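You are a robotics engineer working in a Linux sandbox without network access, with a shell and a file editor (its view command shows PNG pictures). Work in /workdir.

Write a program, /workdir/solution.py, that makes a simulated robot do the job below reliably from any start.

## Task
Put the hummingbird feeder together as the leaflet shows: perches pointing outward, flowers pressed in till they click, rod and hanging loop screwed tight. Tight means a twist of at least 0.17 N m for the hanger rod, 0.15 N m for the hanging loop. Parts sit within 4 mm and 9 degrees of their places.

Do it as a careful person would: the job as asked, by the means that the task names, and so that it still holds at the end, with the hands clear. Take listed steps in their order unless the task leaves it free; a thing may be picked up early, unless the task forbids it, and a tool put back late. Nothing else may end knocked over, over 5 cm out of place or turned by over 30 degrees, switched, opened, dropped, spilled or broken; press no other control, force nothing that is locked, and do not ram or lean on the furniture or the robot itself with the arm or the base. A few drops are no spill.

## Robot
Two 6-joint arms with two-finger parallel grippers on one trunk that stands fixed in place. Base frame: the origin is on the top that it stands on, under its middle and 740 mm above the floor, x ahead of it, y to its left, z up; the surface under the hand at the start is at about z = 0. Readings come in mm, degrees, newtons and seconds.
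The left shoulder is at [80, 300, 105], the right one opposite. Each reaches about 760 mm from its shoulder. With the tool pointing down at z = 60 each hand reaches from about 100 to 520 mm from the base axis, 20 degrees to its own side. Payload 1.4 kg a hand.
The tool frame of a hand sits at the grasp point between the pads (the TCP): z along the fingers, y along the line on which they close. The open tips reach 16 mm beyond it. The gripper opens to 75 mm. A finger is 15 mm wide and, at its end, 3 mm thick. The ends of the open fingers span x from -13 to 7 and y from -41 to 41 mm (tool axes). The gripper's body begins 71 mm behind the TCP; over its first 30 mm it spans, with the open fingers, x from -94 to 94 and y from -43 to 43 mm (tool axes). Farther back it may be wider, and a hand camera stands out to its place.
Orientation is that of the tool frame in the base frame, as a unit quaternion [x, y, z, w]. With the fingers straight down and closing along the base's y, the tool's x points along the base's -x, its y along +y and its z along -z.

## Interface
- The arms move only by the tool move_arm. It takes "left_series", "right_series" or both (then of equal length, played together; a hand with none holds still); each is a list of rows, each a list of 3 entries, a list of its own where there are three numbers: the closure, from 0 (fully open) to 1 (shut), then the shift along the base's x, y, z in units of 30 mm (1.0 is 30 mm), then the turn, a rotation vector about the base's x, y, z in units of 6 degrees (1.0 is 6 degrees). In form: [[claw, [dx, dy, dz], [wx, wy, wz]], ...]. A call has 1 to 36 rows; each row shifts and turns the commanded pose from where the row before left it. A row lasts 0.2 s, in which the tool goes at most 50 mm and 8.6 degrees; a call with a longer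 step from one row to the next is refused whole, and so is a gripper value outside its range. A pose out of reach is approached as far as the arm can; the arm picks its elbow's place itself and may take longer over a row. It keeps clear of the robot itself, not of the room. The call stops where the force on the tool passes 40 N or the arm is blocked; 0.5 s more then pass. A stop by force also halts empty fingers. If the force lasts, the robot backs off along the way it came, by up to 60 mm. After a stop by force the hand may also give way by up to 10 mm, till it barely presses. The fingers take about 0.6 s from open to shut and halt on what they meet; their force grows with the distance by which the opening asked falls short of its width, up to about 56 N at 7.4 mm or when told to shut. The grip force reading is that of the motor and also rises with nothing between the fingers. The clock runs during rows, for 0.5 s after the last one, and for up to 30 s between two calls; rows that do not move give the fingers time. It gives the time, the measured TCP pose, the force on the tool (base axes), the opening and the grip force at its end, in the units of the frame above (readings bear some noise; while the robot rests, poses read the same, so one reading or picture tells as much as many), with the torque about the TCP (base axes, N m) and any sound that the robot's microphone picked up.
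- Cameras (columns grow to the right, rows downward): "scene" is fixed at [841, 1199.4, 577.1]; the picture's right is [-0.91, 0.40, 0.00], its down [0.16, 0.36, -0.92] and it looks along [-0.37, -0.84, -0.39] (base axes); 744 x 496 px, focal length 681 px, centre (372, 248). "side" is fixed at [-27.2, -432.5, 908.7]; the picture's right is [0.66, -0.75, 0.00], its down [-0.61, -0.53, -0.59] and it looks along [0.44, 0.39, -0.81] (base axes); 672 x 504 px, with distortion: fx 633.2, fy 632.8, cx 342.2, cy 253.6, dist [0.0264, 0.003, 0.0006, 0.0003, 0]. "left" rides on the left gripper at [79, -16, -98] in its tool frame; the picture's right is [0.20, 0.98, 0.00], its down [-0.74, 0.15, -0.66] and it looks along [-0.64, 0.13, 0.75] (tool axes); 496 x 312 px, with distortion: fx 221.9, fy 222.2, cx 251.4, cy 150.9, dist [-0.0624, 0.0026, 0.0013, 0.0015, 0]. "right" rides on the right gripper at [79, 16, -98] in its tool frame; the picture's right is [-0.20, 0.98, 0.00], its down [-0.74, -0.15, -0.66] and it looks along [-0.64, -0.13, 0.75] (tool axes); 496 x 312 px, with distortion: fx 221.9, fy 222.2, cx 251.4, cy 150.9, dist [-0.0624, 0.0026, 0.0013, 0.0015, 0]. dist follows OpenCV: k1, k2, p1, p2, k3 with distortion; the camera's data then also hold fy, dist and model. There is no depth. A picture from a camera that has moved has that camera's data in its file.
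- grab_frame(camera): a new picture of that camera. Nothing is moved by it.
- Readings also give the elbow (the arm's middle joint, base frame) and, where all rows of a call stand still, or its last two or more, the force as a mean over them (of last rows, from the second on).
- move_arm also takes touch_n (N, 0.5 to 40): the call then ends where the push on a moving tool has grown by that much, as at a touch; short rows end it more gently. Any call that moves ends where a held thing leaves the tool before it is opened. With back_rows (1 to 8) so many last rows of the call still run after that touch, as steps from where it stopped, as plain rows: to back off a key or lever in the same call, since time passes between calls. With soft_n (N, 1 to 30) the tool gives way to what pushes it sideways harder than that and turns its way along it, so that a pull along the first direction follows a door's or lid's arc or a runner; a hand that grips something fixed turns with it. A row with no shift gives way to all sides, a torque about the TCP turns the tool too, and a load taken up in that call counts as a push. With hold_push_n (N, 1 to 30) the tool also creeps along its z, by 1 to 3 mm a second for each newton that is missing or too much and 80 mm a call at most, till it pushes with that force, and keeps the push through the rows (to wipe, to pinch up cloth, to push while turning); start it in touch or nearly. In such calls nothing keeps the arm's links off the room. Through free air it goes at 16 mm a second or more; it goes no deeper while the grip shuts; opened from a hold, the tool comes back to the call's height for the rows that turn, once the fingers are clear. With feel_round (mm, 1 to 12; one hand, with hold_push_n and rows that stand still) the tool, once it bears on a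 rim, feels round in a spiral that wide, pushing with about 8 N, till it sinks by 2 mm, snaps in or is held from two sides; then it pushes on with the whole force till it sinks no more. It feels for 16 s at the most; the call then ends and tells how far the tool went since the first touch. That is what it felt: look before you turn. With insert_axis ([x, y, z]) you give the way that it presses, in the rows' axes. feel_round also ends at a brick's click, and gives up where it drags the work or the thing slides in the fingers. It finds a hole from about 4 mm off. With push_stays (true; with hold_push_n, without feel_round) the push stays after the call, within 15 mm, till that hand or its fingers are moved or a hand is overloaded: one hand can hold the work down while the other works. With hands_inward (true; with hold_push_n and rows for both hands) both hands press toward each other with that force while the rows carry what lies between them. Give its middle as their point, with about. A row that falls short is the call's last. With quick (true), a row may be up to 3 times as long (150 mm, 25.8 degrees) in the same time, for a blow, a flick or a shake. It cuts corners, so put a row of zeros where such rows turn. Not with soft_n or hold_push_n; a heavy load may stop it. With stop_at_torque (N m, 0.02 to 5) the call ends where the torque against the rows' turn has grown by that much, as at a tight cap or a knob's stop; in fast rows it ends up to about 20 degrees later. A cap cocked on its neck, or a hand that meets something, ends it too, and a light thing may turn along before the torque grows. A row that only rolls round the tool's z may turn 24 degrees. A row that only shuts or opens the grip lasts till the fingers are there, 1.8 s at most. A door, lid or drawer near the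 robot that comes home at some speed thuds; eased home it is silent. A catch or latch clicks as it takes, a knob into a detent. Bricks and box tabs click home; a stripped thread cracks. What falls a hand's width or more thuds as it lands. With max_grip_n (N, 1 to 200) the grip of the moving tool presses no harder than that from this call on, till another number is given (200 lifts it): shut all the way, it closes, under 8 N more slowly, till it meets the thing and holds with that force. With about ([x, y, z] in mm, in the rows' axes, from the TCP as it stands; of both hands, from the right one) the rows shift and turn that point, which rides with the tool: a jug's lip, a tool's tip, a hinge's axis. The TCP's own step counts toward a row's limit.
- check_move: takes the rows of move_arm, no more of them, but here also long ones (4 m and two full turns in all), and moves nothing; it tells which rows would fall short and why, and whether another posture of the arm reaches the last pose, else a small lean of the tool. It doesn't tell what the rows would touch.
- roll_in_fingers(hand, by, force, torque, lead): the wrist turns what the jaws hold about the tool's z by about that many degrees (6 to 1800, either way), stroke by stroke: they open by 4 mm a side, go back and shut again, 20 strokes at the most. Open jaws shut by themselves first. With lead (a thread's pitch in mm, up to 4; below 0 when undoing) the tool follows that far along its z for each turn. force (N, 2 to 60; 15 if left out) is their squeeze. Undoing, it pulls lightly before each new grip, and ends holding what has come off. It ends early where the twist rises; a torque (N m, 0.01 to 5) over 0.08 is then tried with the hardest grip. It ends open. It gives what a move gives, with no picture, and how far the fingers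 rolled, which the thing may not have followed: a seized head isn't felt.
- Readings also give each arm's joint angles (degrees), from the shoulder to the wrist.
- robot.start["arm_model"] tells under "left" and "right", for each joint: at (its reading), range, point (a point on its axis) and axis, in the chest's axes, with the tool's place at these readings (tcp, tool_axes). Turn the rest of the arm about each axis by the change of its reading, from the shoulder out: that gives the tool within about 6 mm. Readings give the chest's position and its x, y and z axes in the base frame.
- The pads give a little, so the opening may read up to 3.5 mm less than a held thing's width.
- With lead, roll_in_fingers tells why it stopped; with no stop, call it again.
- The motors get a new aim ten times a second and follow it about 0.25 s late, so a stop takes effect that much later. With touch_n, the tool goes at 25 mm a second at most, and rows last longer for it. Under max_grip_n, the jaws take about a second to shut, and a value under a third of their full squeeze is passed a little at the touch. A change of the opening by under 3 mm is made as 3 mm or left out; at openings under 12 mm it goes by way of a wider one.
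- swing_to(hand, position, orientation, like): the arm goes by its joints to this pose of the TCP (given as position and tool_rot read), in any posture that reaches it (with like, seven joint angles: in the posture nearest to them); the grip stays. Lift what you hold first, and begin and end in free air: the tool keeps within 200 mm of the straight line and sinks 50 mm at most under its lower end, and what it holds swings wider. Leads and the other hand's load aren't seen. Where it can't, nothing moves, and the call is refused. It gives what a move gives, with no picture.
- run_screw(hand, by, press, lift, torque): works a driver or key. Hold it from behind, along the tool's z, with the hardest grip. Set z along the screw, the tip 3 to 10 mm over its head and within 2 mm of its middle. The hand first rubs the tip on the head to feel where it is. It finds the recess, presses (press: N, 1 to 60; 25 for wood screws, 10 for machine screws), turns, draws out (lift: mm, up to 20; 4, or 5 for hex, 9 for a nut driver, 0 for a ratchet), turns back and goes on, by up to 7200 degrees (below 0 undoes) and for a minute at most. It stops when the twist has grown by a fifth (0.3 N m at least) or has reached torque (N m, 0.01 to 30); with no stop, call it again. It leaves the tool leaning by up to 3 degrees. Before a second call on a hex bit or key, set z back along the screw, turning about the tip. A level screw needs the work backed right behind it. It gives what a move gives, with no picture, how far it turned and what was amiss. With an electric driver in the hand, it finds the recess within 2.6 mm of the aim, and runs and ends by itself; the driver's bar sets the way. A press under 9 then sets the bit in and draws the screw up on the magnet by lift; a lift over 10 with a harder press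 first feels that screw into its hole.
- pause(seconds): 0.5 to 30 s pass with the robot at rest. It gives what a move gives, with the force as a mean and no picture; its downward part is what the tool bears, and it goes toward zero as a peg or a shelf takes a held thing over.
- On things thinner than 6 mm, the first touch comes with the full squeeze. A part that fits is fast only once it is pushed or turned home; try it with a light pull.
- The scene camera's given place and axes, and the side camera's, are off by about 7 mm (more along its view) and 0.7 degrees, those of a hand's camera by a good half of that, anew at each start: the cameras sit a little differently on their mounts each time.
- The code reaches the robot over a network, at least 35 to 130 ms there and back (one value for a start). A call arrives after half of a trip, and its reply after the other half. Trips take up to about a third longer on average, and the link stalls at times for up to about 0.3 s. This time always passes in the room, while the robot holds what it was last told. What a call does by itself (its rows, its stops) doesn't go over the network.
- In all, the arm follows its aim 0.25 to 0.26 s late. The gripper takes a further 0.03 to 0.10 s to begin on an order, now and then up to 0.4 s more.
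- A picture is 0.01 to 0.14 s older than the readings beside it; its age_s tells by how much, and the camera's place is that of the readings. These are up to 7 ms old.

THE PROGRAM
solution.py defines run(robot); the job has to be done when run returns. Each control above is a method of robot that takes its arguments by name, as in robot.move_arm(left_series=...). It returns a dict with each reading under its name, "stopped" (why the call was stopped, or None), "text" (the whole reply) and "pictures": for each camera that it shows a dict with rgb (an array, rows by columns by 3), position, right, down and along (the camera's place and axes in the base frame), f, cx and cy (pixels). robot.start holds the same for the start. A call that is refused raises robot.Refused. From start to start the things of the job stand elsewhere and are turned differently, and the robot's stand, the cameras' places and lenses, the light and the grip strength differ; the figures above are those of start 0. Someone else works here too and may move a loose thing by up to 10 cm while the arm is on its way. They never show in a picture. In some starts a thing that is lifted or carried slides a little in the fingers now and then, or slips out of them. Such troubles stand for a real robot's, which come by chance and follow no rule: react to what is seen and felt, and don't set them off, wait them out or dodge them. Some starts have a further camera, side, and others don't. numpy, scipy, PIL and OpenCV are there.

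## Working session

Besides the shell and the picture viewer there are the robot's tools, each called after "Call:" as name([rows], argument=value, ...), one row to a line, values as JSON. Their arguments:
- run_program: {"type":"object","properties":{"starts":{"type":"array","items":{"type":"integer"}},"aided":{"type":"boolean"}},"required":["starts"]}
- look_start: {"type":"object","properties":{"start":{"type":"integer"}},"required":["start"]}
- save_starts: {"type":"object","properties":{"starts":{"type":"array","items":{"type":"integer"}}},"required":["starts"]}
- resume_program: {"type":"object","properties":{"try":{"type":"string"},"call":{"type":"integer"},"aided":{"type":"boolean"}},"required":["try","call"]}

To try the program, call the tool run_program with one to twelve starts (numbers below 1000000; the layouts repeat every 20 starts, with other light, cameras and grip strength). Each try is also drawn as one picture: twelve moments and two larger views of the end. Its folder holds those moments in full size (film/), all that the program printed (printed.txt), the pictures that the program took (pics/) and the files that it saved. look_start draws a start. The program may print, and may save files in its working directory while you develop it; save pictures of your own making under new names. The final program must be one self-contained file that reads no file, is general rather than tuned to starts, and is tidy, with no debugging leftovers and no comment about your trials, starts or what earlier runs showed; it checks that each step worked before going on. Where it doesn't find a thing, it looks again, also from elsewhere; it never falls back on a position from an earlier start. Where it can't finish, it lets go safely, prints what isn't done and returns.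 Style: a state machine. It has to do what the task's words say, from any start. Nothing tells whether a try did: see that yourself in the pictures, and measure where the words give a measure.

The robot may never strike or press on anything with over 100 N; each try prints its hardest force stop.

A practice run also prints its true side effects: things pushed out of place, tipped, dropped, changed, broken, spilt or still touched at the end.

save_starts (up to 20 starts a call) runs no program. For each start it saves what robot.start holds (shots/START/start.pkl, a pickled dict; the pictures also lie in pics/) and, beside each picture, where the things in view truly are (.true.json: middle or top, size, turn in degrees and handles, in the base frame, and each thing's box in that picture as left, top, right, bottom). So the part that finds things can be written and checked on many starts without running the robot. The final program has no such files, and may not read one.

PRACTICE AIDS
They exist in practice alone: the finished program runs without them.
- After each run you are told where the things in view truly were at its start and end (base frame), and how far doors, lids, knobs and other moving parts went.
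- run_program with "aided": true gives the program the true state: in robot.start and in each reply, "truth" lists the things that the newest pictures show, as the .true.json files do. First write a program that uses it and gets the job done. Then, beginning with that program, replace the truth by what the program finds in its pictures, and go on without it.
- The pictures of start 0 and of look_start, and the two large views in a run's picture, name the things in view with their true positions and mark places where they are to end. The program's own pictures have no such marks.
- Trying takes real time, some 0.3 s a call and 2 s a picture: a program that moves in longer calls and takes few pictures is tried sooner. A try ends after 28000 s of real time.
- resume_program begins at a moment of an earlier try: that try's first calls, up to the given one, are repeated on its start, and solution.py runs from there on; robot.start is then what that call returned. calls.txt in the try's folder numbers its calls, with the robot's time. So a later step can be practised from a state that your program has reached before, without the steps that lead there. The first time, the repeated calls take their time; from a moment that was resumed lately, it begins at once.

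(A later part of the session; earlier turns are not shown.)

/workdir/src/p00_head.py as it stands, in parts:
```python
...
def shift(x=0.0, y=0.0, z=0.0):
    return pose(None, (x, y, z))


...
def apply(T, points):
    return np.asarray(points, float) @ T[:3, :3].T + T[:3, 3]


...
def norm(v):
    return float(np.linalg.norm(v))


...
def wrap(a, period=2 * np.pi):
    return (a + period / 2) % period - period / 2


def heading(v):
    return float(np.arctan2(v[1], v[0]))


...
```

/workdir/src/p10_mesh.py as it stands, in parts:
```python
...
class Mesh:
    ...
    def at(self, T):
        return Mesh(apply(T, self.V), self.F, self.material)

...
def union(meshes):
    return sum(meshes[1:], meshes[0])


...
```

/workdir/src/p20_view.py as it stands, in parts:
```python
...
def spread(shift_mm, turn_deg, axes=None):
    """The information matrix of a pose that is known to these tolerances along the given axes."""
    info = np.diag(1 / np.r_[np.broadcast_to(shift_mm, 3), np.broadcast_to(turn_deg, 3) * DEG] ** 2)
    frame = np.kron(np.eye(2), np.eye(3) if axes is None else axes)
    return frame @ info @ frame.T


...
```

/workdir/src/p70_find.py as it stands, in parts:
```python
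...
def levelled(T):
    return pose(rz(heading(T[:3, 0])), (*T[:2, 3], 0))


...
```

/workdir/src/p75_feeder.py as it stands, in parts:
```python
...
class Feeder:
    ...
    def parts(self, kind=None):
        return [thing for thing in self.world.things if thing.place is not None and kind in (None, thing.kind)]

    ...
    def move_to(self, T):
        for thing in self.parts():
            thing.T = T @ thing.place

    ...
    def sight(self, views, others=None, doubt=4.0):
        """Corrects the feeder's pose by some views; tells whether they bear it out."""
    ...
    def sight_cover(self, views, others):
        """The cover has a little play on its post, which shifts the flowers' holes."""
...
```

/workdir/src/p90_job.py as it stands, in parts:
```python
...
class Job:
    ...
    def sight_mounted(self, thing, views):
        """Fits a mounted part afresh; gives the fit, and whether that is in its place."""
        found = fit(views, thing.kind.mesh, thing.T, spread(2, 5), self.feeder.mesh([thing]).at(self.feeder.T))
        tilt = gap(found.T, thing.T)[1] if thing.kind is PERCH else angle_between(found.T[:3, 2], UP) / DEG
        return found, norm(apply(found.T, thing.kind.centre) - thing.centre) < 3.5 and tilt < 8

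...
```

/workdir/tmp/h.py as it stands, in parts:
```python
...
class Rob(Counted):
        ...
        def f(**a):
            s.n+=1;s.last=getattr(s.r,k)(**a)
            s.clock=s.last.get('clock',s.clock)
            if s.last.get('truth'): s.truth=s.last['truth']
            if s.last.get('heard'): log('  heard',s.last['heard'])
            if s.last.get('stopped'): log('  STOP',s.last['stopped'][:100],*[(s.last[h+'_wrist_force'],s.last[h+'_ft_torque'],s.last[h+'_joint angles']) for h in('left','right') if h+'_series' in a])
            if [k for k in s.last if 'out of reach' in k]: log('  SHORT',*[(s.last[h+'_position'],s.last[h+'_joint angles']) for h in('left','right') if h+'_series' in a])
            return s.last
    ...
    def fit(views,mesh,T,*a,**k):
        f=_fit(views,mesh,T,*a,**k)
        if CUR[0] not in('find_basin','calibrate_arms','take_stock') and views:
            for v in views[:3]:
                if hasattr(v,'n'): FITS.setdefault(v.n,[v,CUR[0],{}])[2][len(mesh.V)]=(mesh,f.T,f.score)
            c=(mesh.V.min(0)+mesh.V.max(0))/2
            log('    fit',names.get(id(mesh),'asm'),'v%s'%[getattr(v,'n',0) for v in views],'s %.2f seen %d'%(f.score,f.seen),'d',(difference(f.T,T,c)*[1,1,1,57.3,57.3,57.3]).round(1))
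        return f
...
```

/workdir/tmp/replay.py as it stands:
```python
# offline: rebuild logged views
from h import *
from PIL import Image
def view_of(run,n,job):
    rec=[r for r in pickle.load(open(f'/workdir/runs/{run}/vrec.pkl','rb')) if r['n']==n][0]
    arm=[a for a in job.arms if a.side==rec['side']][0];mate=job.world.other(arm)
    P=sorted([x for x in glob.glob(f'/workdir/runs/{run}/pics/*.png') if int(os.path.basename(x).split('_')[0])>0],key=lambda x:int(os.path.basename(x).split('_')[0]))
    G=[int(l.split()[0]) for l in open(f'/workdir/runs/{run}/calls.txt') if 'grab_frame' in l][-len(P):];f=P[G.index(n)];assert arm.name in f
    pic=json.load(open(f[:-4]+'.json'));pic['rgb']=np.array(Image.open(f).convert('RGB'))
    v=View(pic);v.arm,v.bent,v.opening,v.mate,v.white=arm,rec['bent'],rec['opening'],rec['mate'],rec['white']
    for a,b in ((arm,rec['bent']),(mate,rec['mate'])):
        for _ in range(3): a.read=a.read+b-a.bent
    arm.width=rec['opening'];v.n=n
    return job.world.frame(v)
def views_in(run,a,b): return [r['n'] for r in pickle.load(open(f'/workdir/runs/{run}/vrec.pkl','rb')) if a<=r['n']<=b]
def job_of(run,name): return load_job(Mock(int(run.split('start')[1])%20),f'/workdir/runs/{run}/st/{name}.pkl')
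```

```bash
cd /workdir && grep -n "plan perch\|truth\|stock" runs/069_start325/log.txt | tail -42 | cut -c1-200; cat src/p80_plan.py
```

```text
1476:  plan perch [148.  46.  15.] [ 0. -0. -1.] left lay w 8 cost 38.4 tilts 45 56 to [153.  87.  38.]
1493:  truth [140.0, 50.0, 6.0] -117.0 37 mine [142.3  48.1  19.3] 
1498:take_stock call 1234 t 2641
1499:  stock [] leads []
1501:  plan perch [138.  51.   6.] [-0.62 -0.02  0.79] left lay w 13.3 cost 22.8 tilts 7 9 to [133.  65.   3.]
1518:  truth [142.0, 51.0, 6.0] -35.0 37 mine [144.   48.3   6.6] 
1523:take_stock call 1260 t 2702
1524:  stock [] leads []
1526:  plan perch [142.  52.   5.] [-0.61  0.01  0.79] left lay w 13.3 cost 22.7 tilts 7 9 to [133.  65.   3.]
1543:  truth [144.0, 47.0, 6.0] -60.0 37 mine [143.6  48.5   7.4] 
1548:take_stock call 1285 t 2758
1549:  stock [] leads []
1551:  plan perch [143.  48.   6.] [-0.61  0.02  0.79] left lay w 13.3 cost 22.7 tilts 7 9 to [133.  65.   3.]
1568:  truth [144.0, 47.0, 6.0] -59.0 37 mine [144.8  48.5   7. ] 
1573:take_stock call 1310 t 2811
1574:  stock [] leads []
1576:  plan perch [143.  48.   5.] [-0.62  0.    0.79] left lay w 13.3 cost 22.7 tilts 7 9 to [133.  65.   3.]
1593:  truth [144.0, 48.0, 6.0] -59.0 37 mine [144.5  48.9   6.7] 
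1598:take_stock call 1335 t 2868
1599:  stock [] leads []
1601:  plan perch [144.  49.   5.] [-0.62 -0.    0.79] left lay w 13.3 cost 22.7 tilts 6 9 to [133.  65.   3.]
1618:  truth [142.0, 48.0, 6.0] -56.0 37 mine [144.   47.7   6.7] 
1623:take_stock call 1360 t 2915
1624:  stock [] leads []
1626:  plan perch [141.  49.   5.] [-0.61  0.    0.79] left lay w 13.3 cost 22.7 tilts 7 9 to [133.  65.   3.]
1643:  truth [143.0, 47.0, 6.0] -59.0 37 mine [144.2  47.5   6.4] 
1648:take_stock call 1386 t 2975
1649:  stock [] leads []
1651:  plan perch [142.  48.   5.] [-0.61  0.01  0.79] left lay w 13.3 cost 22.7 tilts 7 9 to [133.  65.   3.]
1668:  truth [143.0, 47.0, 6.0] -59.0 37 mine [144.7  48.    7. ] 
1673:take_stock call 1412 t 3032
1674:  stock [] leads []
1676:  plan perch [143.  48.   5.] [-0.61  0.    0.79] left lay w 13.3 cost 22.7 tilts 7 9 to [133.  65.   3.]
1693:  truth [140.0, 46.0, 6.0] -55.0 37 mine [143.2  47.6   6.6] 
1698:take_stock call 1437 t 3084
1699:  stock [] leads []
1701:  plan perch [140.  47.   6.] [-0.62  0.01  0.78] left lay w 13.3 cost 22.7 tilts 6 9 to [133.  65.   3.]
1718:  truth [144.0, 49.0, 6.0] -60.0 37 mine [145.   50.4   7. ] 
1723:take_stock call 1462 t 3137
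1724:  stock [] leads []
1726:  plan perch [143.  50.   6.] [-0.61  0.01  0.79] left lay w 13.3 cost 22.7 tilts 7 9 to [133.  65.   3.]
1743:  truth [145.0, 48.0, 6.0] -60.0 37 mine [146.   49.3   6.8] 
# ---------------------------------------------------------------- choosing how to hold and where to put
def jaws_at(depth):
    """The tool's pose in the frame of the spot that its pads hold, so deep beyond the TCP."""
    return shift(1 + 0.4 * (9 - depth), 0, -depth)


class Grip:
    """All ways to hold a part at one spot across some directions about an axis, as tool poses in the part's frame.

    The hand leans from that axis by an angle between two leans; a positive one lifts its camera.
    A hand that comes askew, where there is no room to come square, swings the part into line as it shuts."""

    def __init__(self, kind, spot, across, width, depth=9.0, squeeze=25, leans=(-180, 180), price=0.0, axis=UP, askew=False):
        self.spot, self.width, self.squeeze, self.price = spot, width, squeeze, price
        self.axis, self.flat = axis, len(across) <= 4
        frames = np.array([pose(align(UP, axis) @ rz(a * DEG) @ DOWNWARD, spot) for a in across])
        self.closings = frames[:, :3, 1]
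        tools = frames[:, None] @ spins(1, np.arange(leans[0], leans[1] + 0.1, 7.5) * DEG)
        if askew:
            tools = tools[:, :, None] @ np.array([pose(rotation((x, 0, z))) for x, z, _ in circle(12 * DEG, 0, 8)])
        tools = tools.reshape(-1, 4, 4) @ jaws_at(depth)
        balls = carry(tools, hand_balls(0, width + 5 + 4 * askew))
        self.tools = tools[(distance_to(kind.solids, balls[..., :3].reshape(-1, 3)).reshape(len(tools), -1) - balls[..., 3]).min(1) > 0.5]

    def squared(self, hold):
        """A hold as the pads enforce it: the part is square to them and midway between them."""
        closing = hold[1, :3]
        across = self.closings[np.argmax(self.closings @ closing)] if self.flat else np.cross(np.cross(self.axis, closing), self.axis)
        spot = apply(hold, self.spot)
        return shift(y=-spot[1]) @ turned(hold, align(hold[:3, :3] @ across, Y_AXIS), spot)

    def play(self, T, closing):
        """How far a held part at pose T may be off: it can slide along the pads and swing round the line on which they close."""
        axis = T[:3, :3] @ self.axis
        return spread((2.5, 0.6, 2.5), (0.7, 8, 0.7) if self.flat else (3, 8, 1.5), np.c_[axis, closing, np.cross(axis, closing)])


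ALL_ROUND = range(0, 360, 15)
FIRM_GRIPS = {BASIN: [Grip(BASIN, (0, 0, 42), (0, 90, 180, 270), 14, squeeze=45, leans=(-30, 30))],
              PERCH: [Grip(PERCH, (0, 0, 24), (0, 180), 13.3, squeeze=30), Grip(PERCH, (14.2, 0, 25.9), (90, 270), 41.4, 7, price=2)],
              COVER: [Grip(COVER, (0, 0, 14), ALL_ROUND, 33.5, squeeze=45, leans=(-45, 45))],
              FLOWER: [Grip(FLOWER, (0, 0, 16.6), ALL_ROUND, 30, 11.5, 50, leans=(-22.5, 60))],
              ROD: [Grip(ROD, (0, 0, 89), ALL_ROUND, 5.5, 7, 40, leans=(-37.5, 37.5)), Grip(ROD, (0, 0, 8), ALL_ROUND, 24.2, squeeze=50, price=2),
                    Grip(ROD, (0, 0, 42), ALL_ROUND, 7.5, 8, 45, price=2.5)],
              MOAT: [Grip(MOAT, (0, 0, 11), ALL_ROUND, 49.4, squeeze=45)],
              LOOP: [Grip(LOOP, (0, 0, 7), ALL_ROUND, 19.7, squeeze=40)]}
# Grips that do for laying a part down elsewhere, but not for putting it in.
LOOSE_GRIPS = {PERCH: [Grip(PERCH, (32, y, 25.9), range(0, 360, 30), 5.7, price=4, axis=Y_AXIS * np.sign(y)) for y in (-14, 14)]
               + [Grip(PERCH, (0, 0, 5), (0, 90, 180, 270), 8, 11, 35, price=2),
                  Grip(PERCH, (0, 0, 24), (0, 180), 13.3, squeeze=30, price=9, askew=True)],
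               FLOWER: [Grip(FLOWER, (0, 0, 16.6), ALL_ROUND, 30, 11.5, 50), Grip(FLOWER, (0, 0, 6), ALL_ROUND, 8, 11, price=1)],
               MOAT: [Grip(MOAT, (0, 23.2, 13), (0, 180), 3, leans=(-30, 30), price=6)],
               LOOP: [Grip(LOOP, (0, 0, 32.4), ALL_ROUND, 32.4, 11, 40, price=4, axis=Y_AXIS)]
               + [Grip(LOOP, (0, 0, 32.4) + ry(a * DEG) @ (0, 0, 13.65), (a, a + 180), 5.1, 11, 40, price=5, axis=Y_AXIS) for a in (-90, -45, 45, 90)]
               + [Grip(LOOP, (0, 0, 7), ALL_ROUND, 19.7, squeeze=40, price=9, askew=True)]}
LIFT, SLACK = 35.0, 12.0   # how high a thing is lifted straight up; how much wider than it the jaws open
BASIN_WEIGHT = 11.0


def reach_cost(arm, tools, width, rise):
    """How awkward it is for an arm to come straight down to each of some tool poses, and to see there; infinite where it can't."""
    cost, balls = np.full(tools.shape[:-2], np.inf), hand_balls(arm.side, width)
    fair = tools[..., 2, 2] < -0.15
    fair[fair] = np.concatenate([(some[:, :3] @ balls[:, :3].T - balls[:, 3]).min(1) + some[:, 3] > 0.3
                                 for some in np.array_split(tools[..., 2, :][fair], fair.sum() // 2000 + 1)])
    tools = tools[fair]
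    room = np.minimum(arm.room(arm.reach(tools)), arm.room(arm.reach(shift(z=rise) @ tools)))
    lean, sight = np.arccos(-tools[:, 2, 2].clip(-1, 1)), tools[:, 2, :3] @ unit(arm.mount[:3, 3])
    awkward = 4 * np.exp(-np.maximum(room, 0) / 8) + (lean / (40 * DEG)) ** 2 + (np.maximum(0.55 - sight, 0) / 0.25) ** 2
    cost[fair] = np.where(room > 3, awkward, np.inf)
    return cost


def crowding(world, arm, tools, width, rise, skip=()):
    """How near an arm comes to things on the way down to each of some tool poses, as a cost."""
    if not len(tools):
        return np.zeros(0)
    room = [world.clearance(arm, arm.reach(shift(z=z) @ tools), hand_balls(arm.side, width), skip, False, 12) for z in (0, 4, 12, 22, rise)]
    return np.where(np.min(room, 0) > 0.3, 5 * np.exp(-np.maximum(np.min(room[1:], 0), 0) / 2.5), np.inf)


def fits(opening, width):
    """Whether the opening of shut fingers suits a width; the pads give a little."""
    return max(width - 5, width / 2) < opening < width + 3.5


def repeat_costs(world, tools):
    """A surcharge on tool poses like one that has failed; after two such failures they are ruled out."""
    count = np.zeros(len(tools))
    for T in world.failed:
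        count += (np.linalg.norm(tools[:, :3, 3] - T[:3, 3], axis=1) < 15) & ((tools[:, :3, :3] * T[:3, :3]).sum((1, 2)) > 1 + 2 * np.cos(25 * DEG))
    return np.where(count > 1, np.inf, 4 * count)


def taking_costs(world, arm, thing, grip, tools, below=np.inf):
    """The cost of taking a thing with each of some tool poses in its frame; those above a limit are left infinite."""
    costs = reach_cost(arm, thing.T @ tools, grip.width + SLACK, LIFT) + grip.price + repeat_costs(world, thing.T @ tools)
    costs[costs >= below] = np.inf
    costs[costs < below] += crowding(world, arm, thing.T @ tools[costs < below], grip.width + SLACK, LIFT)
    return costs


def cheapest_end(world, arm, thing, tools, prices, grip, rise):
    """The least cost of setting a thing down with the tool at one of some poses, each with its price, and that pose's index."""
    cost = reach_cost(arm, tools, grip.width + 8, rise) + prices
    order, best = np.argsort(cost)[:min(900, int(np.isfinite(cost).sum()))], (np.inf, None)
    for first in range(0, len(order), 100):
        batch = order[first:first + 100]
        if cost[batch[0]] > best[0] - 0.5:
            break
        total = cost[batch] + crowding(world, arm, tools[batch], grip.width + 8, rise, [thing])
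        best = min(best, (total.min(), batch[total.argmin()]), key=lambda pair: pair[0])
    return best


class Move:
    """An arm takes a thing with its tool at a pose in the thing's frame, and brings it to a goal."""

    def __init__(self, cost=np.inf, arm=None, thing=None, grip=None, tool=None, goal=None):
        self.cost, self.arm, self.thing, self.grip, self.tool, self.goal = cost, arm, thing, grip, tool, goal
        self.mounts = False   # whether the goal is the part's seat


def handiest(moves):
    return min(moves, key=lambda move: move.cost, default=Move())


def plan_move(world, thing, goals, prices=None, rise=LIFT, firm=True):
    """The handiest move of a thing to one of some goals, each with its price."""
    best, prices = Move(), np.zeros(len(goals)) if prices is None else prices
    order = np.argsort(prices)
    for arm, grip in itertools.product(world.arms, FIRM_GRIPS[thing.kind] + ([] if firm else LOOSE_GRIPS.get(thing.kind, []))):
        taking = taking_costs(world, arm, thing, grip, grip.tools, best.cost)
        tools, taking = grip.tools[taking < best.cost], taking[taking < best.cost]
        for some in np.array_split(order, len(goals) * len(tools) // 60000 + 1):
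            if len(tools) and len(some) and prices[some[0]] + taking.min() < best.cost - 0.5:
                cost, k = cheapest_end(world, arm, thing, (goals[some, None] @ tools).reshape(-1, 4, 4), (prices[some, None] + taking).ravel(), grip, rise)
                if cost < best.cost:
                    best = Move(cost, arm, thing, grip, tools[k % len(tools)], goals[some[k // len(tools)]])
    return best


def basin_sites(world, basin, own):
    """Poses for the basin that both arms reach well and that leave room all round, with their prices."""
    grid = np.array(list(itertools.product(np.arange(190, 440, 10), np.arange(-150, 151, 10))), float)
    sites = np.vstack([basin.T[None]] + [[pose(rz(heading(basin.T[:3, 0]) + turn * DEG), (x, y, 0)) for x, y in grid] for turn in range(-45, 45, 15)])
    perch = [(x, y, 0) for x, y in ((82, 10), (82, -10), (98, 18), (98, -18), (120, 0), (120, 22), (120, -22))]
    points = np.vstack([circle(r, 0, r // 3) for r in (12, 32, 52, 72)] + [apply(T, perch) for T in QUARTERS])
    points = points @ sites[:, :3, :3].transpose(0, 2, 1) + sites[:, None, :3, 3]
    room = sample(world.room(on_table(10), own).astype(np.float32), ((points[..., :2] - TABLE[0, 0]) / SPACING)[..., ::-1]).min(1)
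    prices = np.where(room > 6, 8 * np.exp(-np.maximum(room, 0) / 12), np.inf) + np.linalg.norm(sites[:, :2, 3] - basin.T[:2, 3], axis=1) / 400
    prices += (np.maximum(260 - sites[:, 0, 3], 0) / 40) ** 2
    for arm in world.arms:
        prices += (np.maximum(np.linalg.norm(sites[:, :2, 3] - arm.foot, axis=1) - 370, 0) / 35) ** 2
    prices[1:] += 1.5
    best = np.argsort(prices)[:30]
    return sites[best], prices[best]


def free_spots(world, thing):
    """Clear places on the table, not far from a thing: some that are handy for either arm, and one for both."""
    room = world.room(on_table(8), [thing]) - thing.kind.size
    clear = (room > 8) * (np.abs(TABLE[..., 1]) < 380) * (TABLE[..., 0] > 140) * (TABLE[..., 0] < 540)
    price = 6 * np.exp(-np.maximum(room, 0) / 25) + np.linalg.norm(TABLE - thing.centre[:2], axis=-1) / 250
    left, right = (((np.linalg.norm(TABLE - arm.foot, axis=-1) - 300) / 110) ** 2 for arm in world.arms)
    cells = [cell for far, count in ((left, 2), (right, 2), (2 * np.maximum(left, right), 1))
             for cell in peaks(clear / (1 + price + far), 90, 0, count)]
    return np.array([TABLE[cell] for cell in cells]).reshape(-1, 2)


def laid(kind, turns, spots, height):
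    """Poses of a part that is turned in some ways, with its lowest point at a height over some spots."""
    poses = turns.copy()
    poses[..., :2, 3] = -(poses[..., :2, :3] @ kind.centre)
    poses[..., 2, 3] = height - (poses[..., 2, :3] @ kind.mesh.V.T).min(-1)
    return np.array([shift(*spot) @ poses for spot in spots])


def lying(ups):
    """Turns about the vertical of a part that has each of some of its directions pointing up."""
    return (spins(2, np.arange(0, 360, 30) * DEG) @ np.array([pose(align(up, UP)) for up in ups])[:, None]).reshape(-1, 4, 4)


def onward_costs(world, thing, poses, goals, rise):
    """For poses in which a part might lie, the cost of the handiest move from there to a goal."""
    shape, poses = poses.shape[:-2], poses.reshape(-1, 4, 4)
    best = np.full(len(poses), np.inf)
    for arm, grip in itertools.product(world.arms, FIRM_GRIPS[thing.kind]):
        ends = goals[:, None] @ grip.tools
        cost = reach_cost(arm, ends, grip.width + 8, rise)
        ends, cost = ends[cost.argmin(0), np.arange(len(grip.tools))], cost.min(0) + grip.price
        cost[cost < np.inf] += crowding(world, arm, ends[cost < np.inf], grip.width + 8, rise, [thing])
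        cost = cost + reach_cost(arm, poses[:, None] @ grip.tools, grip.width + SLACK, LIFT)
        takes, cost = poses @ grip.tools[cost.argmin(1)], cost.min(1)
        cost[cost < np.inf] += crowding(world, arm, takes[cost < np.inf], grip.width + SLACK, LIFT, [thing])
        best = np.minimum(best, cost)
    return best.reshape(shape)


def handy_layouts(world, thing, goals, rise):
    """Ways to lay a part down so that it settles where one move takes it to a goal, with their prices."""
    kind, spots = thing.kind, free_spots(world, thing)
    rests = lying(kind.ups(kind.rests[:kind.handy]))
    tips = np.array([(0, 0, 0)] + [tip for share in (0.5, 1) for tip in circle(share * kind.steady * DEG, 0, 6)])
    poses = laid(kind, np.array([pose(rotation(tip)) @ rests for tip in tips]), spots, 1.5)
    settled = laid(kind, spins(2, np.array([-10, 10]) * DEG)[:, None] @ rests, spots, 0)
    prices = onward_costs(world, thing, settled, goals, rise).sum(1, keepdims=True) + 2.5 * np.linalg.norm(tips, axis=1)[:, None] / (kind.steady * DEG)
    return poses[prices < np.inf], prices[prices < np.inf]


def toppling(mesh):
    """For many directions that may point up when a part is let go: the one that does once it is at rest, and how far its weight sinks."""
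    corners, ups = mesh.V[mesh.F], spread_directions(3000)
    weight = np.average(corners.sum(1) / 4, 0, np.linalg.det(corners))
    height = ((weight - mesh.V) @ ups.T).max(0)
    away, near = cKDTree(ups).query(ups, 19)
    ends = near[np.arange(len(ups)), ((height[near] - height[:, None]) / (away + 1e-9)).argmin(1)]
    for _ in range(8):
        ends = ends[ends]
    return ups, ups[ends], height - height[ends]


def turned_layouts(world, thing):
    """Ways to lay a part down, priced by how handy the rests are that it may topple into, and by how hard it falls."""
    kind, now = thing.kind, thing.T[2, :3]
    starts, ends, falls = toppling(kind.mesh)
    unhandy = np.arccos(np.clip(ends @ kind.ups(kind.rests[:1]).T, -1, 1)).min(1) / DEG
    ups = np.vstack([now, kind.ups(kind.rests), spread_directions(400)])
    chances = np.exp((ups @ starts.T - 1) / (9 * DEG) ** 2)
    prices = 20 + chances @ (unhandy / 4 + falls / 2) / chances.sum(1)
    useful = (prices <= prices[0]) & (ups @ now > np.cos(115 * DEG))
    poses = laid(kind, lying(ups[useful]), free_spots(world, thing), 1.5)
    return poses.reshape(-1, 4, 4), np.tile(np.repeat(prices[useful], 12), len(poses))


def or_dropped(poses, prices):
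    """Adds the same poses a little higher up, for when the fingers reach below the part."""
    return np.vstack([poses, shift(z=7) @ poses]), np.r_[prices, prices + 1.5]


class Stroke:
    """Tool poses, 5 degrees apart and clockwise, through which an arm can turn a thing that stands on the feeder's axis."""

    def __init__(self, arm, headings, tool):
        self.arm, self.first, self.last, self.tool = arm, headings[0], headings[0] - 5 * DEG * (len(headings) - 1), tool

    def at(self, spot, headings):
        return shift(*spot) @ spins(2, np.atleast_1d(headings)) @ self.tool

    def start(self, facing):
        """Where to take hold of a flat thing that has this heading: in line with it, or as near as may be."""
        return self.first if facing is None else min(self.last + (facing - self.last - 0.3) % np.pi + 0.3, self.first)

    def now(self):
        """The heading at which the hand stands."""
        middle = (self.first + self.last) / 2
        return middle + wrap(heading((self.arm.pose @ inv(self.tool))[:3, 0]) - middle)

    def room(self, facing):
        """How far the hand can turn a thing that it takes in line."""
        room = self.first - self.last if facing is None else (facing - self.last) % np.pi
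        return room if room <= self.first - self.last else 0.0


def plan_strokes(world, spot, thread):
    strokes, headings = [], np.arange(180, -180, -5) * DEG
    for arm, lean in itertools.product(world.arms, thread.leans):
        tool = pose(ry(lean * DEG) @ DOWNWARD) @ jaws_at(thread.depth)
        tools = shift(*spot) @ spins(2, headings) @ tool
        fair = np.min([arm.room(arm.reach(shift(z=z) @ tools)) for z in (4, -7)], 0) > 4
        if fair.any():
            fair[fair] = world.clearance(arm, arm.reach(tools[fair]), hand_balls(arm.side, thread.opening), other=False, far=12) > 1
            for first in np.flatnonzero(fair & ~np.roll(fair, 1)):
                strokes.append(Stroke(arm, np.roll(headings, -first)[:np.roll(fair, -first).argmin()], tool))
    return strokes
```

```bash
cd /workdir
cd tmp && cat > t1.py <<'E'
from replay import *
job=job_of('069_start321','375_check_part');f=job.feeder
v=view_of('069_start321',376,job)
cover=f.parts(COVER)[0];print('cover turn',heading(cover.place[:3,0])/DEG)
f.sight([v])
riders=[cover]+f.parts(FLOWER)
mesh=union([t.kind.mesh.at(inv(cover.T)@t.T) for t in riders])
for reach in (4,8,16):
    for sd in (2,4):
        found=fit([v],mesh,cover.T,spread((.5,.5,.1),(.05,.05,sd)),f.mesh(riders).at(f.T),reach,most=500)
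        print(reach,sd,found.score,heading((inv(cover.T)@found.T)[:3,0])/DEG)
E
python t1.py; grep -h "feeder cover\|feeder basin" ../runs/069_start321/printed.txt | head; python - <<'E'
import re,glob
# cover-vs-basin yaw at the ends of runs is not logged; look at what the logs hold
E
```

```text
cover turn 88.8590992417738
4 2 0.8623481781376517 3.481402086607459
4 4 0.8623481781376519 3.4795587801351737
8 2 0.8735177865612649 3.4994556359544924
8 4 0.8735177865612647 3.50673419391052
16 2 0.8735177865612649 3.5036296004279928
16 4 0.873015873015873 3.5002500112461705
```

```bash
cd /workdir/tmp && sed -n 1,45p ../src/p10_mesh.py && cat > t2.py <<'E'
from replay import *
for run in sorted(glob.glob('/workdir/runs/0[56][089]_start*')):
    run=os.path.basename(run)
    S=sorted(glob.glob(f'/workdir/runs/{run}/st/*_inspect.pkl'))
    if not S: continue
    nm=os.path.basename(S[0])[:-4];n=int(nm.split('_')[0])
    try:
        job=job_of(run,nm);f=job.feeder
        V=[view_of(run,k,job) for k in views_in(run,n,n+12)[:3]]
    except Exception as e: print(run,'x',repr(e)[:60]);continue
    out=[]
    for it in range(3):
        mesh=f.mesh();found=fit(V,mesh,f.T,spread((4,4,1),(.5,.5,2)),None,prior=levelled(f.T),centre=BASIN.centre,most=400);f.move_to(found.T)
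        P=[job.sight_mounted(t,V) for t in f.parts(PERCH)]
        out.append('s %.2f cov %.1f perch %.1f/%.0f'%(found.score,wrap(heading(f.parts(COVER)[0].place[:3,0]),90*DEG)/DEG,max(norm(apply(p.T,PERCH.centre)-t.centre) for (p,_),t in zip(P,f.parts(PERCH))),max(gap(p.T,t.T)[1] for (p,_),t in zip(P,f.parts(PERCH)))))
        f.sight_cover(V,LOOP.mesh.at(shift(z=-500)))
    print(run,' | '.join(out),flush=True)
E
timeout 560 python t2.py
```

```text
# ---------------------------------------------------------------- meshes
GREEN, RED, YELLOW, ORANGE, BRASS, COPPER, BLACK, WOOD, PAPER, HOLE, FINGER, NOTHING = range(12)


class Mesh:
    """Closed triangle surfaces with a material for each face."""

    def __init__(self, V, F, material):
        self.V, self.F, self.material = V, F, material
        self.N = unit(np.cross(V[F[:, 1]] - V[F[:, 0]], V[F[:, 2]] - V[F[:, 0]]))
        self._edges = None

    def __add__(self, other):
        return Mesh(np.vstack([self.V, other.V]), np.vstack([self.F, other.F + len(self.V)]),
                    np.concatenate([self.material, other.material]))

    def at(self, T):
        return Mesh(apply(T, self.V), self.F, self.material)

    def edges(self):
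        """Vertex pairs, the two faces of each, and whether it is sharp and convex."""
        if self._edges is None:
            half = np.vstack([self.F[:, [0, 1]], self.F[:, [1, 2]], self.F[:, [2, 0]]])
            face = np.tile(np.arange(len(self.F)), 3)
            order = np.argsort(half.min(1) * len(self.V) + half.max(1), kind="stable")
            E, f1, f2 = half[order[::2]], face[order[::2]], face[order[1::2]]
            bend = (self.N[f1] * self.N[f2]).sum(1)
            convex = (np.cross(self.N[f1], self.N[f2]) * (self.V[E[:, 1]] - self.V[E[:, 0]])).sum(1) > 0
            keep = bend < 0.99999
            self._edges = E[keep], f1[keep], f2[keep], bend[keep] < 0.75, convex[keep]
        return self._edges


def union(meshes):
    return sum(meshes[1:], meshes[0])


def loft(rings, material, closed=False):
    """The solid through rings of equally many points that run anticlockwise, lowest first."""
    n, m = len(rings[0]), len(rings)
    i, j = np.arange(n), (np.arange(n) + 1) % n
    V, F = list(rings), []
    for k in range(m if closed else m - 1):
        a, b = k * n, (k + 1) % m * n
        F += [np.c_[a + i, a + j, b + j], np.c_[a + i, b + j, b + i]]
058_start125 s 0.85 cov -0.8 perch 1.0/5 | s 0.85 cov -0.3 perch 1.0/5 | s 0.84 cov -0.2 perch 1.0/5
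058_start43 s 0.72 cov 2.6 perch 1.5/5 | s 0.80 cov 0.1 perch 1.3/5 | s 0.80 cov -0.1 perch 1.3/5
058_start47 s 0.78 cov 0.9 perch 2.0/5 | s 0.78 cov 0.0 perch 1.8/5 | s 0.77 cov -0.1 perch 1.8/5
058_start60 s 0.72 cov -0.3 perch 1.6/5 | s 0.74 cov -1.1 perch 1.6/5 | s 0.74 cov -1.4 perch 1.6/5
058_start78 s 0.82 cov 1.3 perch 1.8/5 | s 0.83 cov 1.5 perch 1.7/5 | s 0.82 cov 1.6 perch 1.6/6
058_start85 s 0.70 cov 0.2 perch 1.7/6 | s 0.71 cov 0.0 perch 1.7/6 | s 0.70 cov -0.0 perch 1.7/6
059_start201 s 0.82 cov 0.4 perch 0.9/4 | s 0.86 cov -0.5 perch 0.7/4 | s 0.87 cov -0.7 perch 0.5/4
059_start208 s 0.69 cov 1.1 perch 2.3/6 | s 0.70 cov 0.9 perch 2.2/6 | s 0.70 cov 0.9 perch 2.2/6
059_start209 s 0.79 cov 1.1 perch 1.4/4 | s 0.77 cov 0.3 perch 1.3/4 | s 0.77 cov 0.3 perch 1.3/4
059_start210 s 0.75 cov 0.6 perch 1.0/6 | s 0.74 cov 0.7 perch 1.1/6 | s 0.75 cov 0.8 perch 1.0/6
059_start211 s 0.78 cov 0.1 perch 1.3/5 | s 0.78 cov -0.1 perch 1.4/5 | s 0.80 cov -0.1 perch 1.4/5
059_start213 s 0.75 cov -0.5 perch 1.7/6 | s 0.76 cov -0.4 perch 1.8/6 | s 0.76 cov -0.3 perch 1.9/6
059_start214 s 0.70 cov 0.9 perch 1.2/4 | s 0.74 cov -0.8 perch 1.1/4 | s 0.73 cov -1.0 perch 1.1/4
060_start222 s 0.63 cov -1.1 perch 5.0/10 | s 0.60 cov -1.0 perch 5.5/12 | s 0.60 cov -0.9 perch 5.2/8
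060_start224 s 0.53 cov -0.8 perch 6.7/6 | s 0.54 cov -0.9 perch 6.6/8 | s 0.53 cov -0.8 perch 6.5/8
060_start226 s 0.81 cov 0.4 perch 1.9/4 | s 0.81 cov 0.6 perch 1.9/4 | s 0.80 cov 0.7 perch 1.9/3
060_start231 s 0.82 cov 0.4 perch 0.7/4 | s 0.82 cov 0.4 perch 0.7/4 | s 0.82 cov 0.4 perch 0.7/3
060_start232 s 0.74 cov 0.9 perch 1.3/4 | s 0.76 cov -0.1 perch 1.3/4 | s 0.76 cov -0.2 perch 1.3/4
060_start235 s 0.76 cov 0.6 perch 2.4/3 | s 0.77 cov -0.0 perch 2.3/3 | s 0.77 cov -0.1 perch 2.3/3
069_start323 s 0.79 cov 0.1 perch 2.5/3 | s 0.79 cov -0.0 perch 2.5/3 | s 0.79 cov -0.0 perch 2.5/3
069_start325 s 0.68 cov -1.5 perch 6.2/9 | s 0.67 cov -1.2 perch 5.8/10 | s 0.67 cov -1.0 perch 5.1/17
069_start328 s 0.83 cov 0.9 perch 2.2/5 | s 0.83 cov 0.3 perch 2.0/5 | s 0.82 cov 0.1 perch 2.0/5
069_start329 s 0.70 cov 1.0 perch 1.3/5 | s 0.71 cov 0.3 perch 1.2/5 | s 0.71 cov 0.2 perch 1.2/5
069_start338 s 0.47 cov -0.1 perch 8.6/7 | s 0.59 cov -4.8 perch 2.5/5 | s 0.67 cov -0.7 perch 2.0/5
```

```bash
cd /workdir && for r in 060_start222 060_start224 069_start338 069_start329; do echo == $r; sed -n '/^inspect/,$p' runs/$r/log.txt | head -24 | cut -c1-130; done; diff -rq src tmp/src_bak_069
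```

```text
== 060_start222
inspect call 693 t 1541
    fit asm v[695, 697, 699] s 0.63 seen 5255 d [-0.2 -1.6 -0.3  0.1 -0.3 -0.1]
    fit perch v[695, 697, 699] s 0.59 seen 190 d [ 1.1  1.6 -1.1 -3.3  1.3 -1. ]
    fit perch v[695, 697, 699] s 0.73 seen 471 d [ 1.2  0.3 -2.   5.3 -7.9  0.5]
    fit asm v[701, 703, 705] s 0.82 seen 3595 d [-0.2  0.1  1.  -0.3  0.3 -0. ]
    fit perch v[701, 703, 705] s 0.95 seen 601 d [ 0.2  0.1 -0.3  2.6 -3.9 -0.3]
    fit perch v[695, 697, 699] s 0.90 seen 243 d [ 3.8 -0.8 -5.4 -0.7  0.3 -1.2]
    fit asm v[707, 709, 712] s 0.82 seen 4505 d [ 0.6  0.4 -0.4 -0.3  0.2 -0.2]
    fit perch v[707, 709, 712] s 0.94 seen 517 d [ 1.1  0.5 -0.9  2.8  1.1  0.1]
    fit perch v[695, 697, 699] s 0.79 seen 286 d [-0.5 -0.1  1.2 -1.7 -1.4  0.1]
    fit flower v[695, 697, 699] s 0.68 seen 225 d [-1.  -0.7  2.1 -0.6 -0.2  0.7]
    fit flower v[695, 697, 699] s 0.74 seen 369 d [-0.4 -0.8  1.1 -0.7 -0.1  0.6]
    fit flower v[695, 697, 699] s 0.74 seen 327 d [-0.3 -0.4  1.5 -1.2 -0.5  0.8]
    fit flower v[695, 697, 699] s 0.73 seen 297 d [-0.7 -0.9  1.6 -0.5 -1.3 -0.1]
end call 713 t 1596 cpu 69 wall 2313 mem 480
== 060_start224
inspect call 804 t 1669
    fit asm v[806, 808, 810] s 0.53 seen 5278 d [ 1.1  1.1 -0.3 -0.1 -0.2  0.2]
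    fit asm v[806, 808, 810] s 0.52 seen 5312 d [-0.8  1.  -0.9 -0.1  0.1  0.3]
    fit perch v[806, 808, 810] s 0.63 seen 354 d [-3.3 -1.5  2.   2.9 -1.8  0.8]
    fit asm v[812, 814, 816] s 0.62 seen 4122 d [-2.7  0.8 -2.3 -0.   1.3  0. ]
    fit perch v[812, 814, 816] s 0.86 seen 543 d [ 0.8 -0.6 -0.7  3.8  0.1  0.5]
    fit perch v[806, 808, 810] s 0.68 seen 235 d [ 4.9  0.8  1.5 -3.  -1.1 -0.1]
    fit asm v[819, 821, 823] s 0.69 seen 3853 d [-0.3 -1.6  2.7 -0.2 -1.2  0.2]
    fit perch v[819, 821, 823] s 0.81 seen 528 d [ 0.4 -0.1  0.5 -3.7 -0.7  0.3]
    fit perch v[806, 808, 810] s 0.61 seen 384 d [ 2.9  2.9 -1.8  2.8 -5.3 -0.9]
    fit asm v[826, 828, 830] s 0.52 seen 5271 d [-0.9  0.7  1.7 -0.1  0.2 -0.1]
    fit asm v[826, 828, 830] s 0.50 seen 5234 d [-1.5  0.3  0.  -0.5  0.7 -0.1]
    fit perch v[826, 828, 830] s 0.71 seen 510 d [-0.2 -0.5 -0.1 -0.6  2.7  0.6]
    fit perch v[806, 808, 810] s 0.51 seen 274 d [ 7.7  0.8 -4.5  1.  -5.1 -0.1]
    fit asm v[832, 834, 836] s 0.64 seen 6792 d [ 0.4  0.3 -1.5  0.4  0.1 -0.1]
    fit perch v[832, 834, 836] s 0.85 seen 591 d [ 0.6 -0.5 -0.  -0.8  3.1  0.4]
    fit flower v[806, 808, 810] s 0.62 seen 373 d [ 4.4  0.  -0.7  2.2 -1.9 -1.3]
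    fit asm v[838, 840, 842] s 0.69 seen 5584 d [ 1.2  0.5 -1.3 -0.4  0.   0.2]
    fit flower v[838, 840, 842] s 0.77 seen 454 d [-0.1  0.8 -1.1  3.4 -0.7 -1.3]
    fit flower v[806, 808, 810] s 0.65 seen 354 d [ 2.8  0.7 -0.2  2.1 -2.2  0.9]
    fit flower v[806, 808, 810] s 0.61 seen 232 d [ 3.5  1.2  0.3  2.  -1.7  0.6]
    fit asm v[845, 847, 849] s 0.73 seen 5122 d [-0.5 -1.3  0.8  0.3 -0.  -0.3]
    fit flower v[845, 847, 849] s 0.80 seen 423 d [-0.5 -0.3 -0.1 -0.8 -1.   0.4]
    fit flower v[806, 808, 810] s 0.50 seen 286 d [ 4.2  1.   0.2 -0.2 -2.4 -0.5]
== 069_start338
inspect call 880 t 1876
    fit asm v[883, 885, 888] s 0.47 seen 5564 d [ 1.   0.6  0.2  0.5  0.1 -6.8]
    fit asm v[883, 885, 888] s 0.69 seen 5707 d [ -0.3  -0.4  -1.2   0.1   0.5 -11.3]
    fit perch v[883, 885, 888] s 0.87 seen 501 d [ 0.  -0.3  0.4  4.7  1.6  0.2]
    fit perch v[883, 885, 888] s 0.90 seen 348 d [ 0.3  0.2 -0.3 -0.9  2.1 -0.3]
    fit perch v[883, 885, 888] s 0.88 seen 285 d [-0.6  0.4 -1.   0.  -2.3  0.5]
    fit perch v[883, 885, 888] s 0.74 seen 192 d [-0.9  1.6 -1.2 -2.3  0.2  1.1]
    fit flower v[883, 885, 888] s 0.78 seen 280 d [ 0.2 -0.2  0.2  1.3  0.1  0.1]
    fit flower v[883, 885, 888] s 0.72 seen 351 d [ 0.1  0.9 -0.4  1.7  0.1 -0.1]
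    fit flower v[883, 885, 888] s 0.66 seen 274 d [-0.1  0.7  0.1  2.2 -0.3 -1.2]
    fit flower v[883, 885, 888] s 0.74 seen 364 d [ 0.1  0.3 -0.   1.6  0.   1.4]
end call 889 t 1910 cpu 76 wall 1868 mem 484
== 069_start329
inspect call 807 t 1636
    fit asm v[810, 812, 814] s 0.70 seen 5780 d [-3.4  2.6  0.5  0.2  0.1 -3.6]
    fit perch v[810, 812, 814] s 0.62 seen 240 d [ 0.9  0.7 -0.3  0.8  0.2  0.5]
    fit perch v[810, 812, 814] s 0.92 seen 210 d [-0.4  0.3  1.1 -2.4  1.1  1.3]
    fit perch v[810, 812, 814] s 0.86 seen 384 d [ 1.1 -0.5 -0.5  4.8 -2.1  0.6]
    fit perch v[810, 812, 814] s 0.92 seen 495 d [ 0.2  0.2 -0.5 -0.1 -4.3 -0.1]
    fit flower v[810, 812, 814] s 0.85 seen 396 d [ 0.5  0.2 -0.4 -0.5 -1.2  0.2]
    fit flower v[810, 812, 814] s 0.75 seen 360 d [ 0.6 -0.1  0.2 -0.2 -1.3 -1.1]
    fit flower v[810, 812, 814] s 0.60 seen 273 d [-0.5 -0.   1.6 16.7  3.9 -1.2]
    fit asm v[817, 819, 821] s 0.72 seen 5095 d [ 0.1  0.2 -0.6 -0.3 -0.1  0.1]
    fit flower v[817, 819, 821] s 0.86 seen 436 d [-0.9  0.8 -0.8  1.6 -0.6 -0.5]
    fit flower v[810, 812, 814] s 0.45 seen 294 d [ 0.1 -0.4  2.2 14.4  2.3 -1.3]
    fit asm v[824, 826, 828] s 0.65 seen 5306 d [ 0.5 -0.1  1.   0.3 -0.1  0.1]
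    fit flower v[824, 826, 828] s 0.61 seen 364 d [-1.2 -0.2  2.2  9.   4.3 -1.7]
  TROUBLE the flower does not sit in its place
recover call 828 t 1700
   press -0.0 F [-0.6  0.  -0.2] 
   press -0.0 F [ 0.6  0.8 -2.2] 
choose_part call 832 t 1705
  plan flower [373.   5.  42.] [-0.15  0.08  0.99] right mount w 30 cost 2.3 tilts 24 14 to [373.   6.  30.]
approach call 832 t 1705
   grip 75 -> 74.5 g 0.0
    fit flower v[836] s 0.87 seen 187 d [ 0.3 -1.   0.7 -7.7 -0.4  0.5]
grasp call 836 t 1718
```

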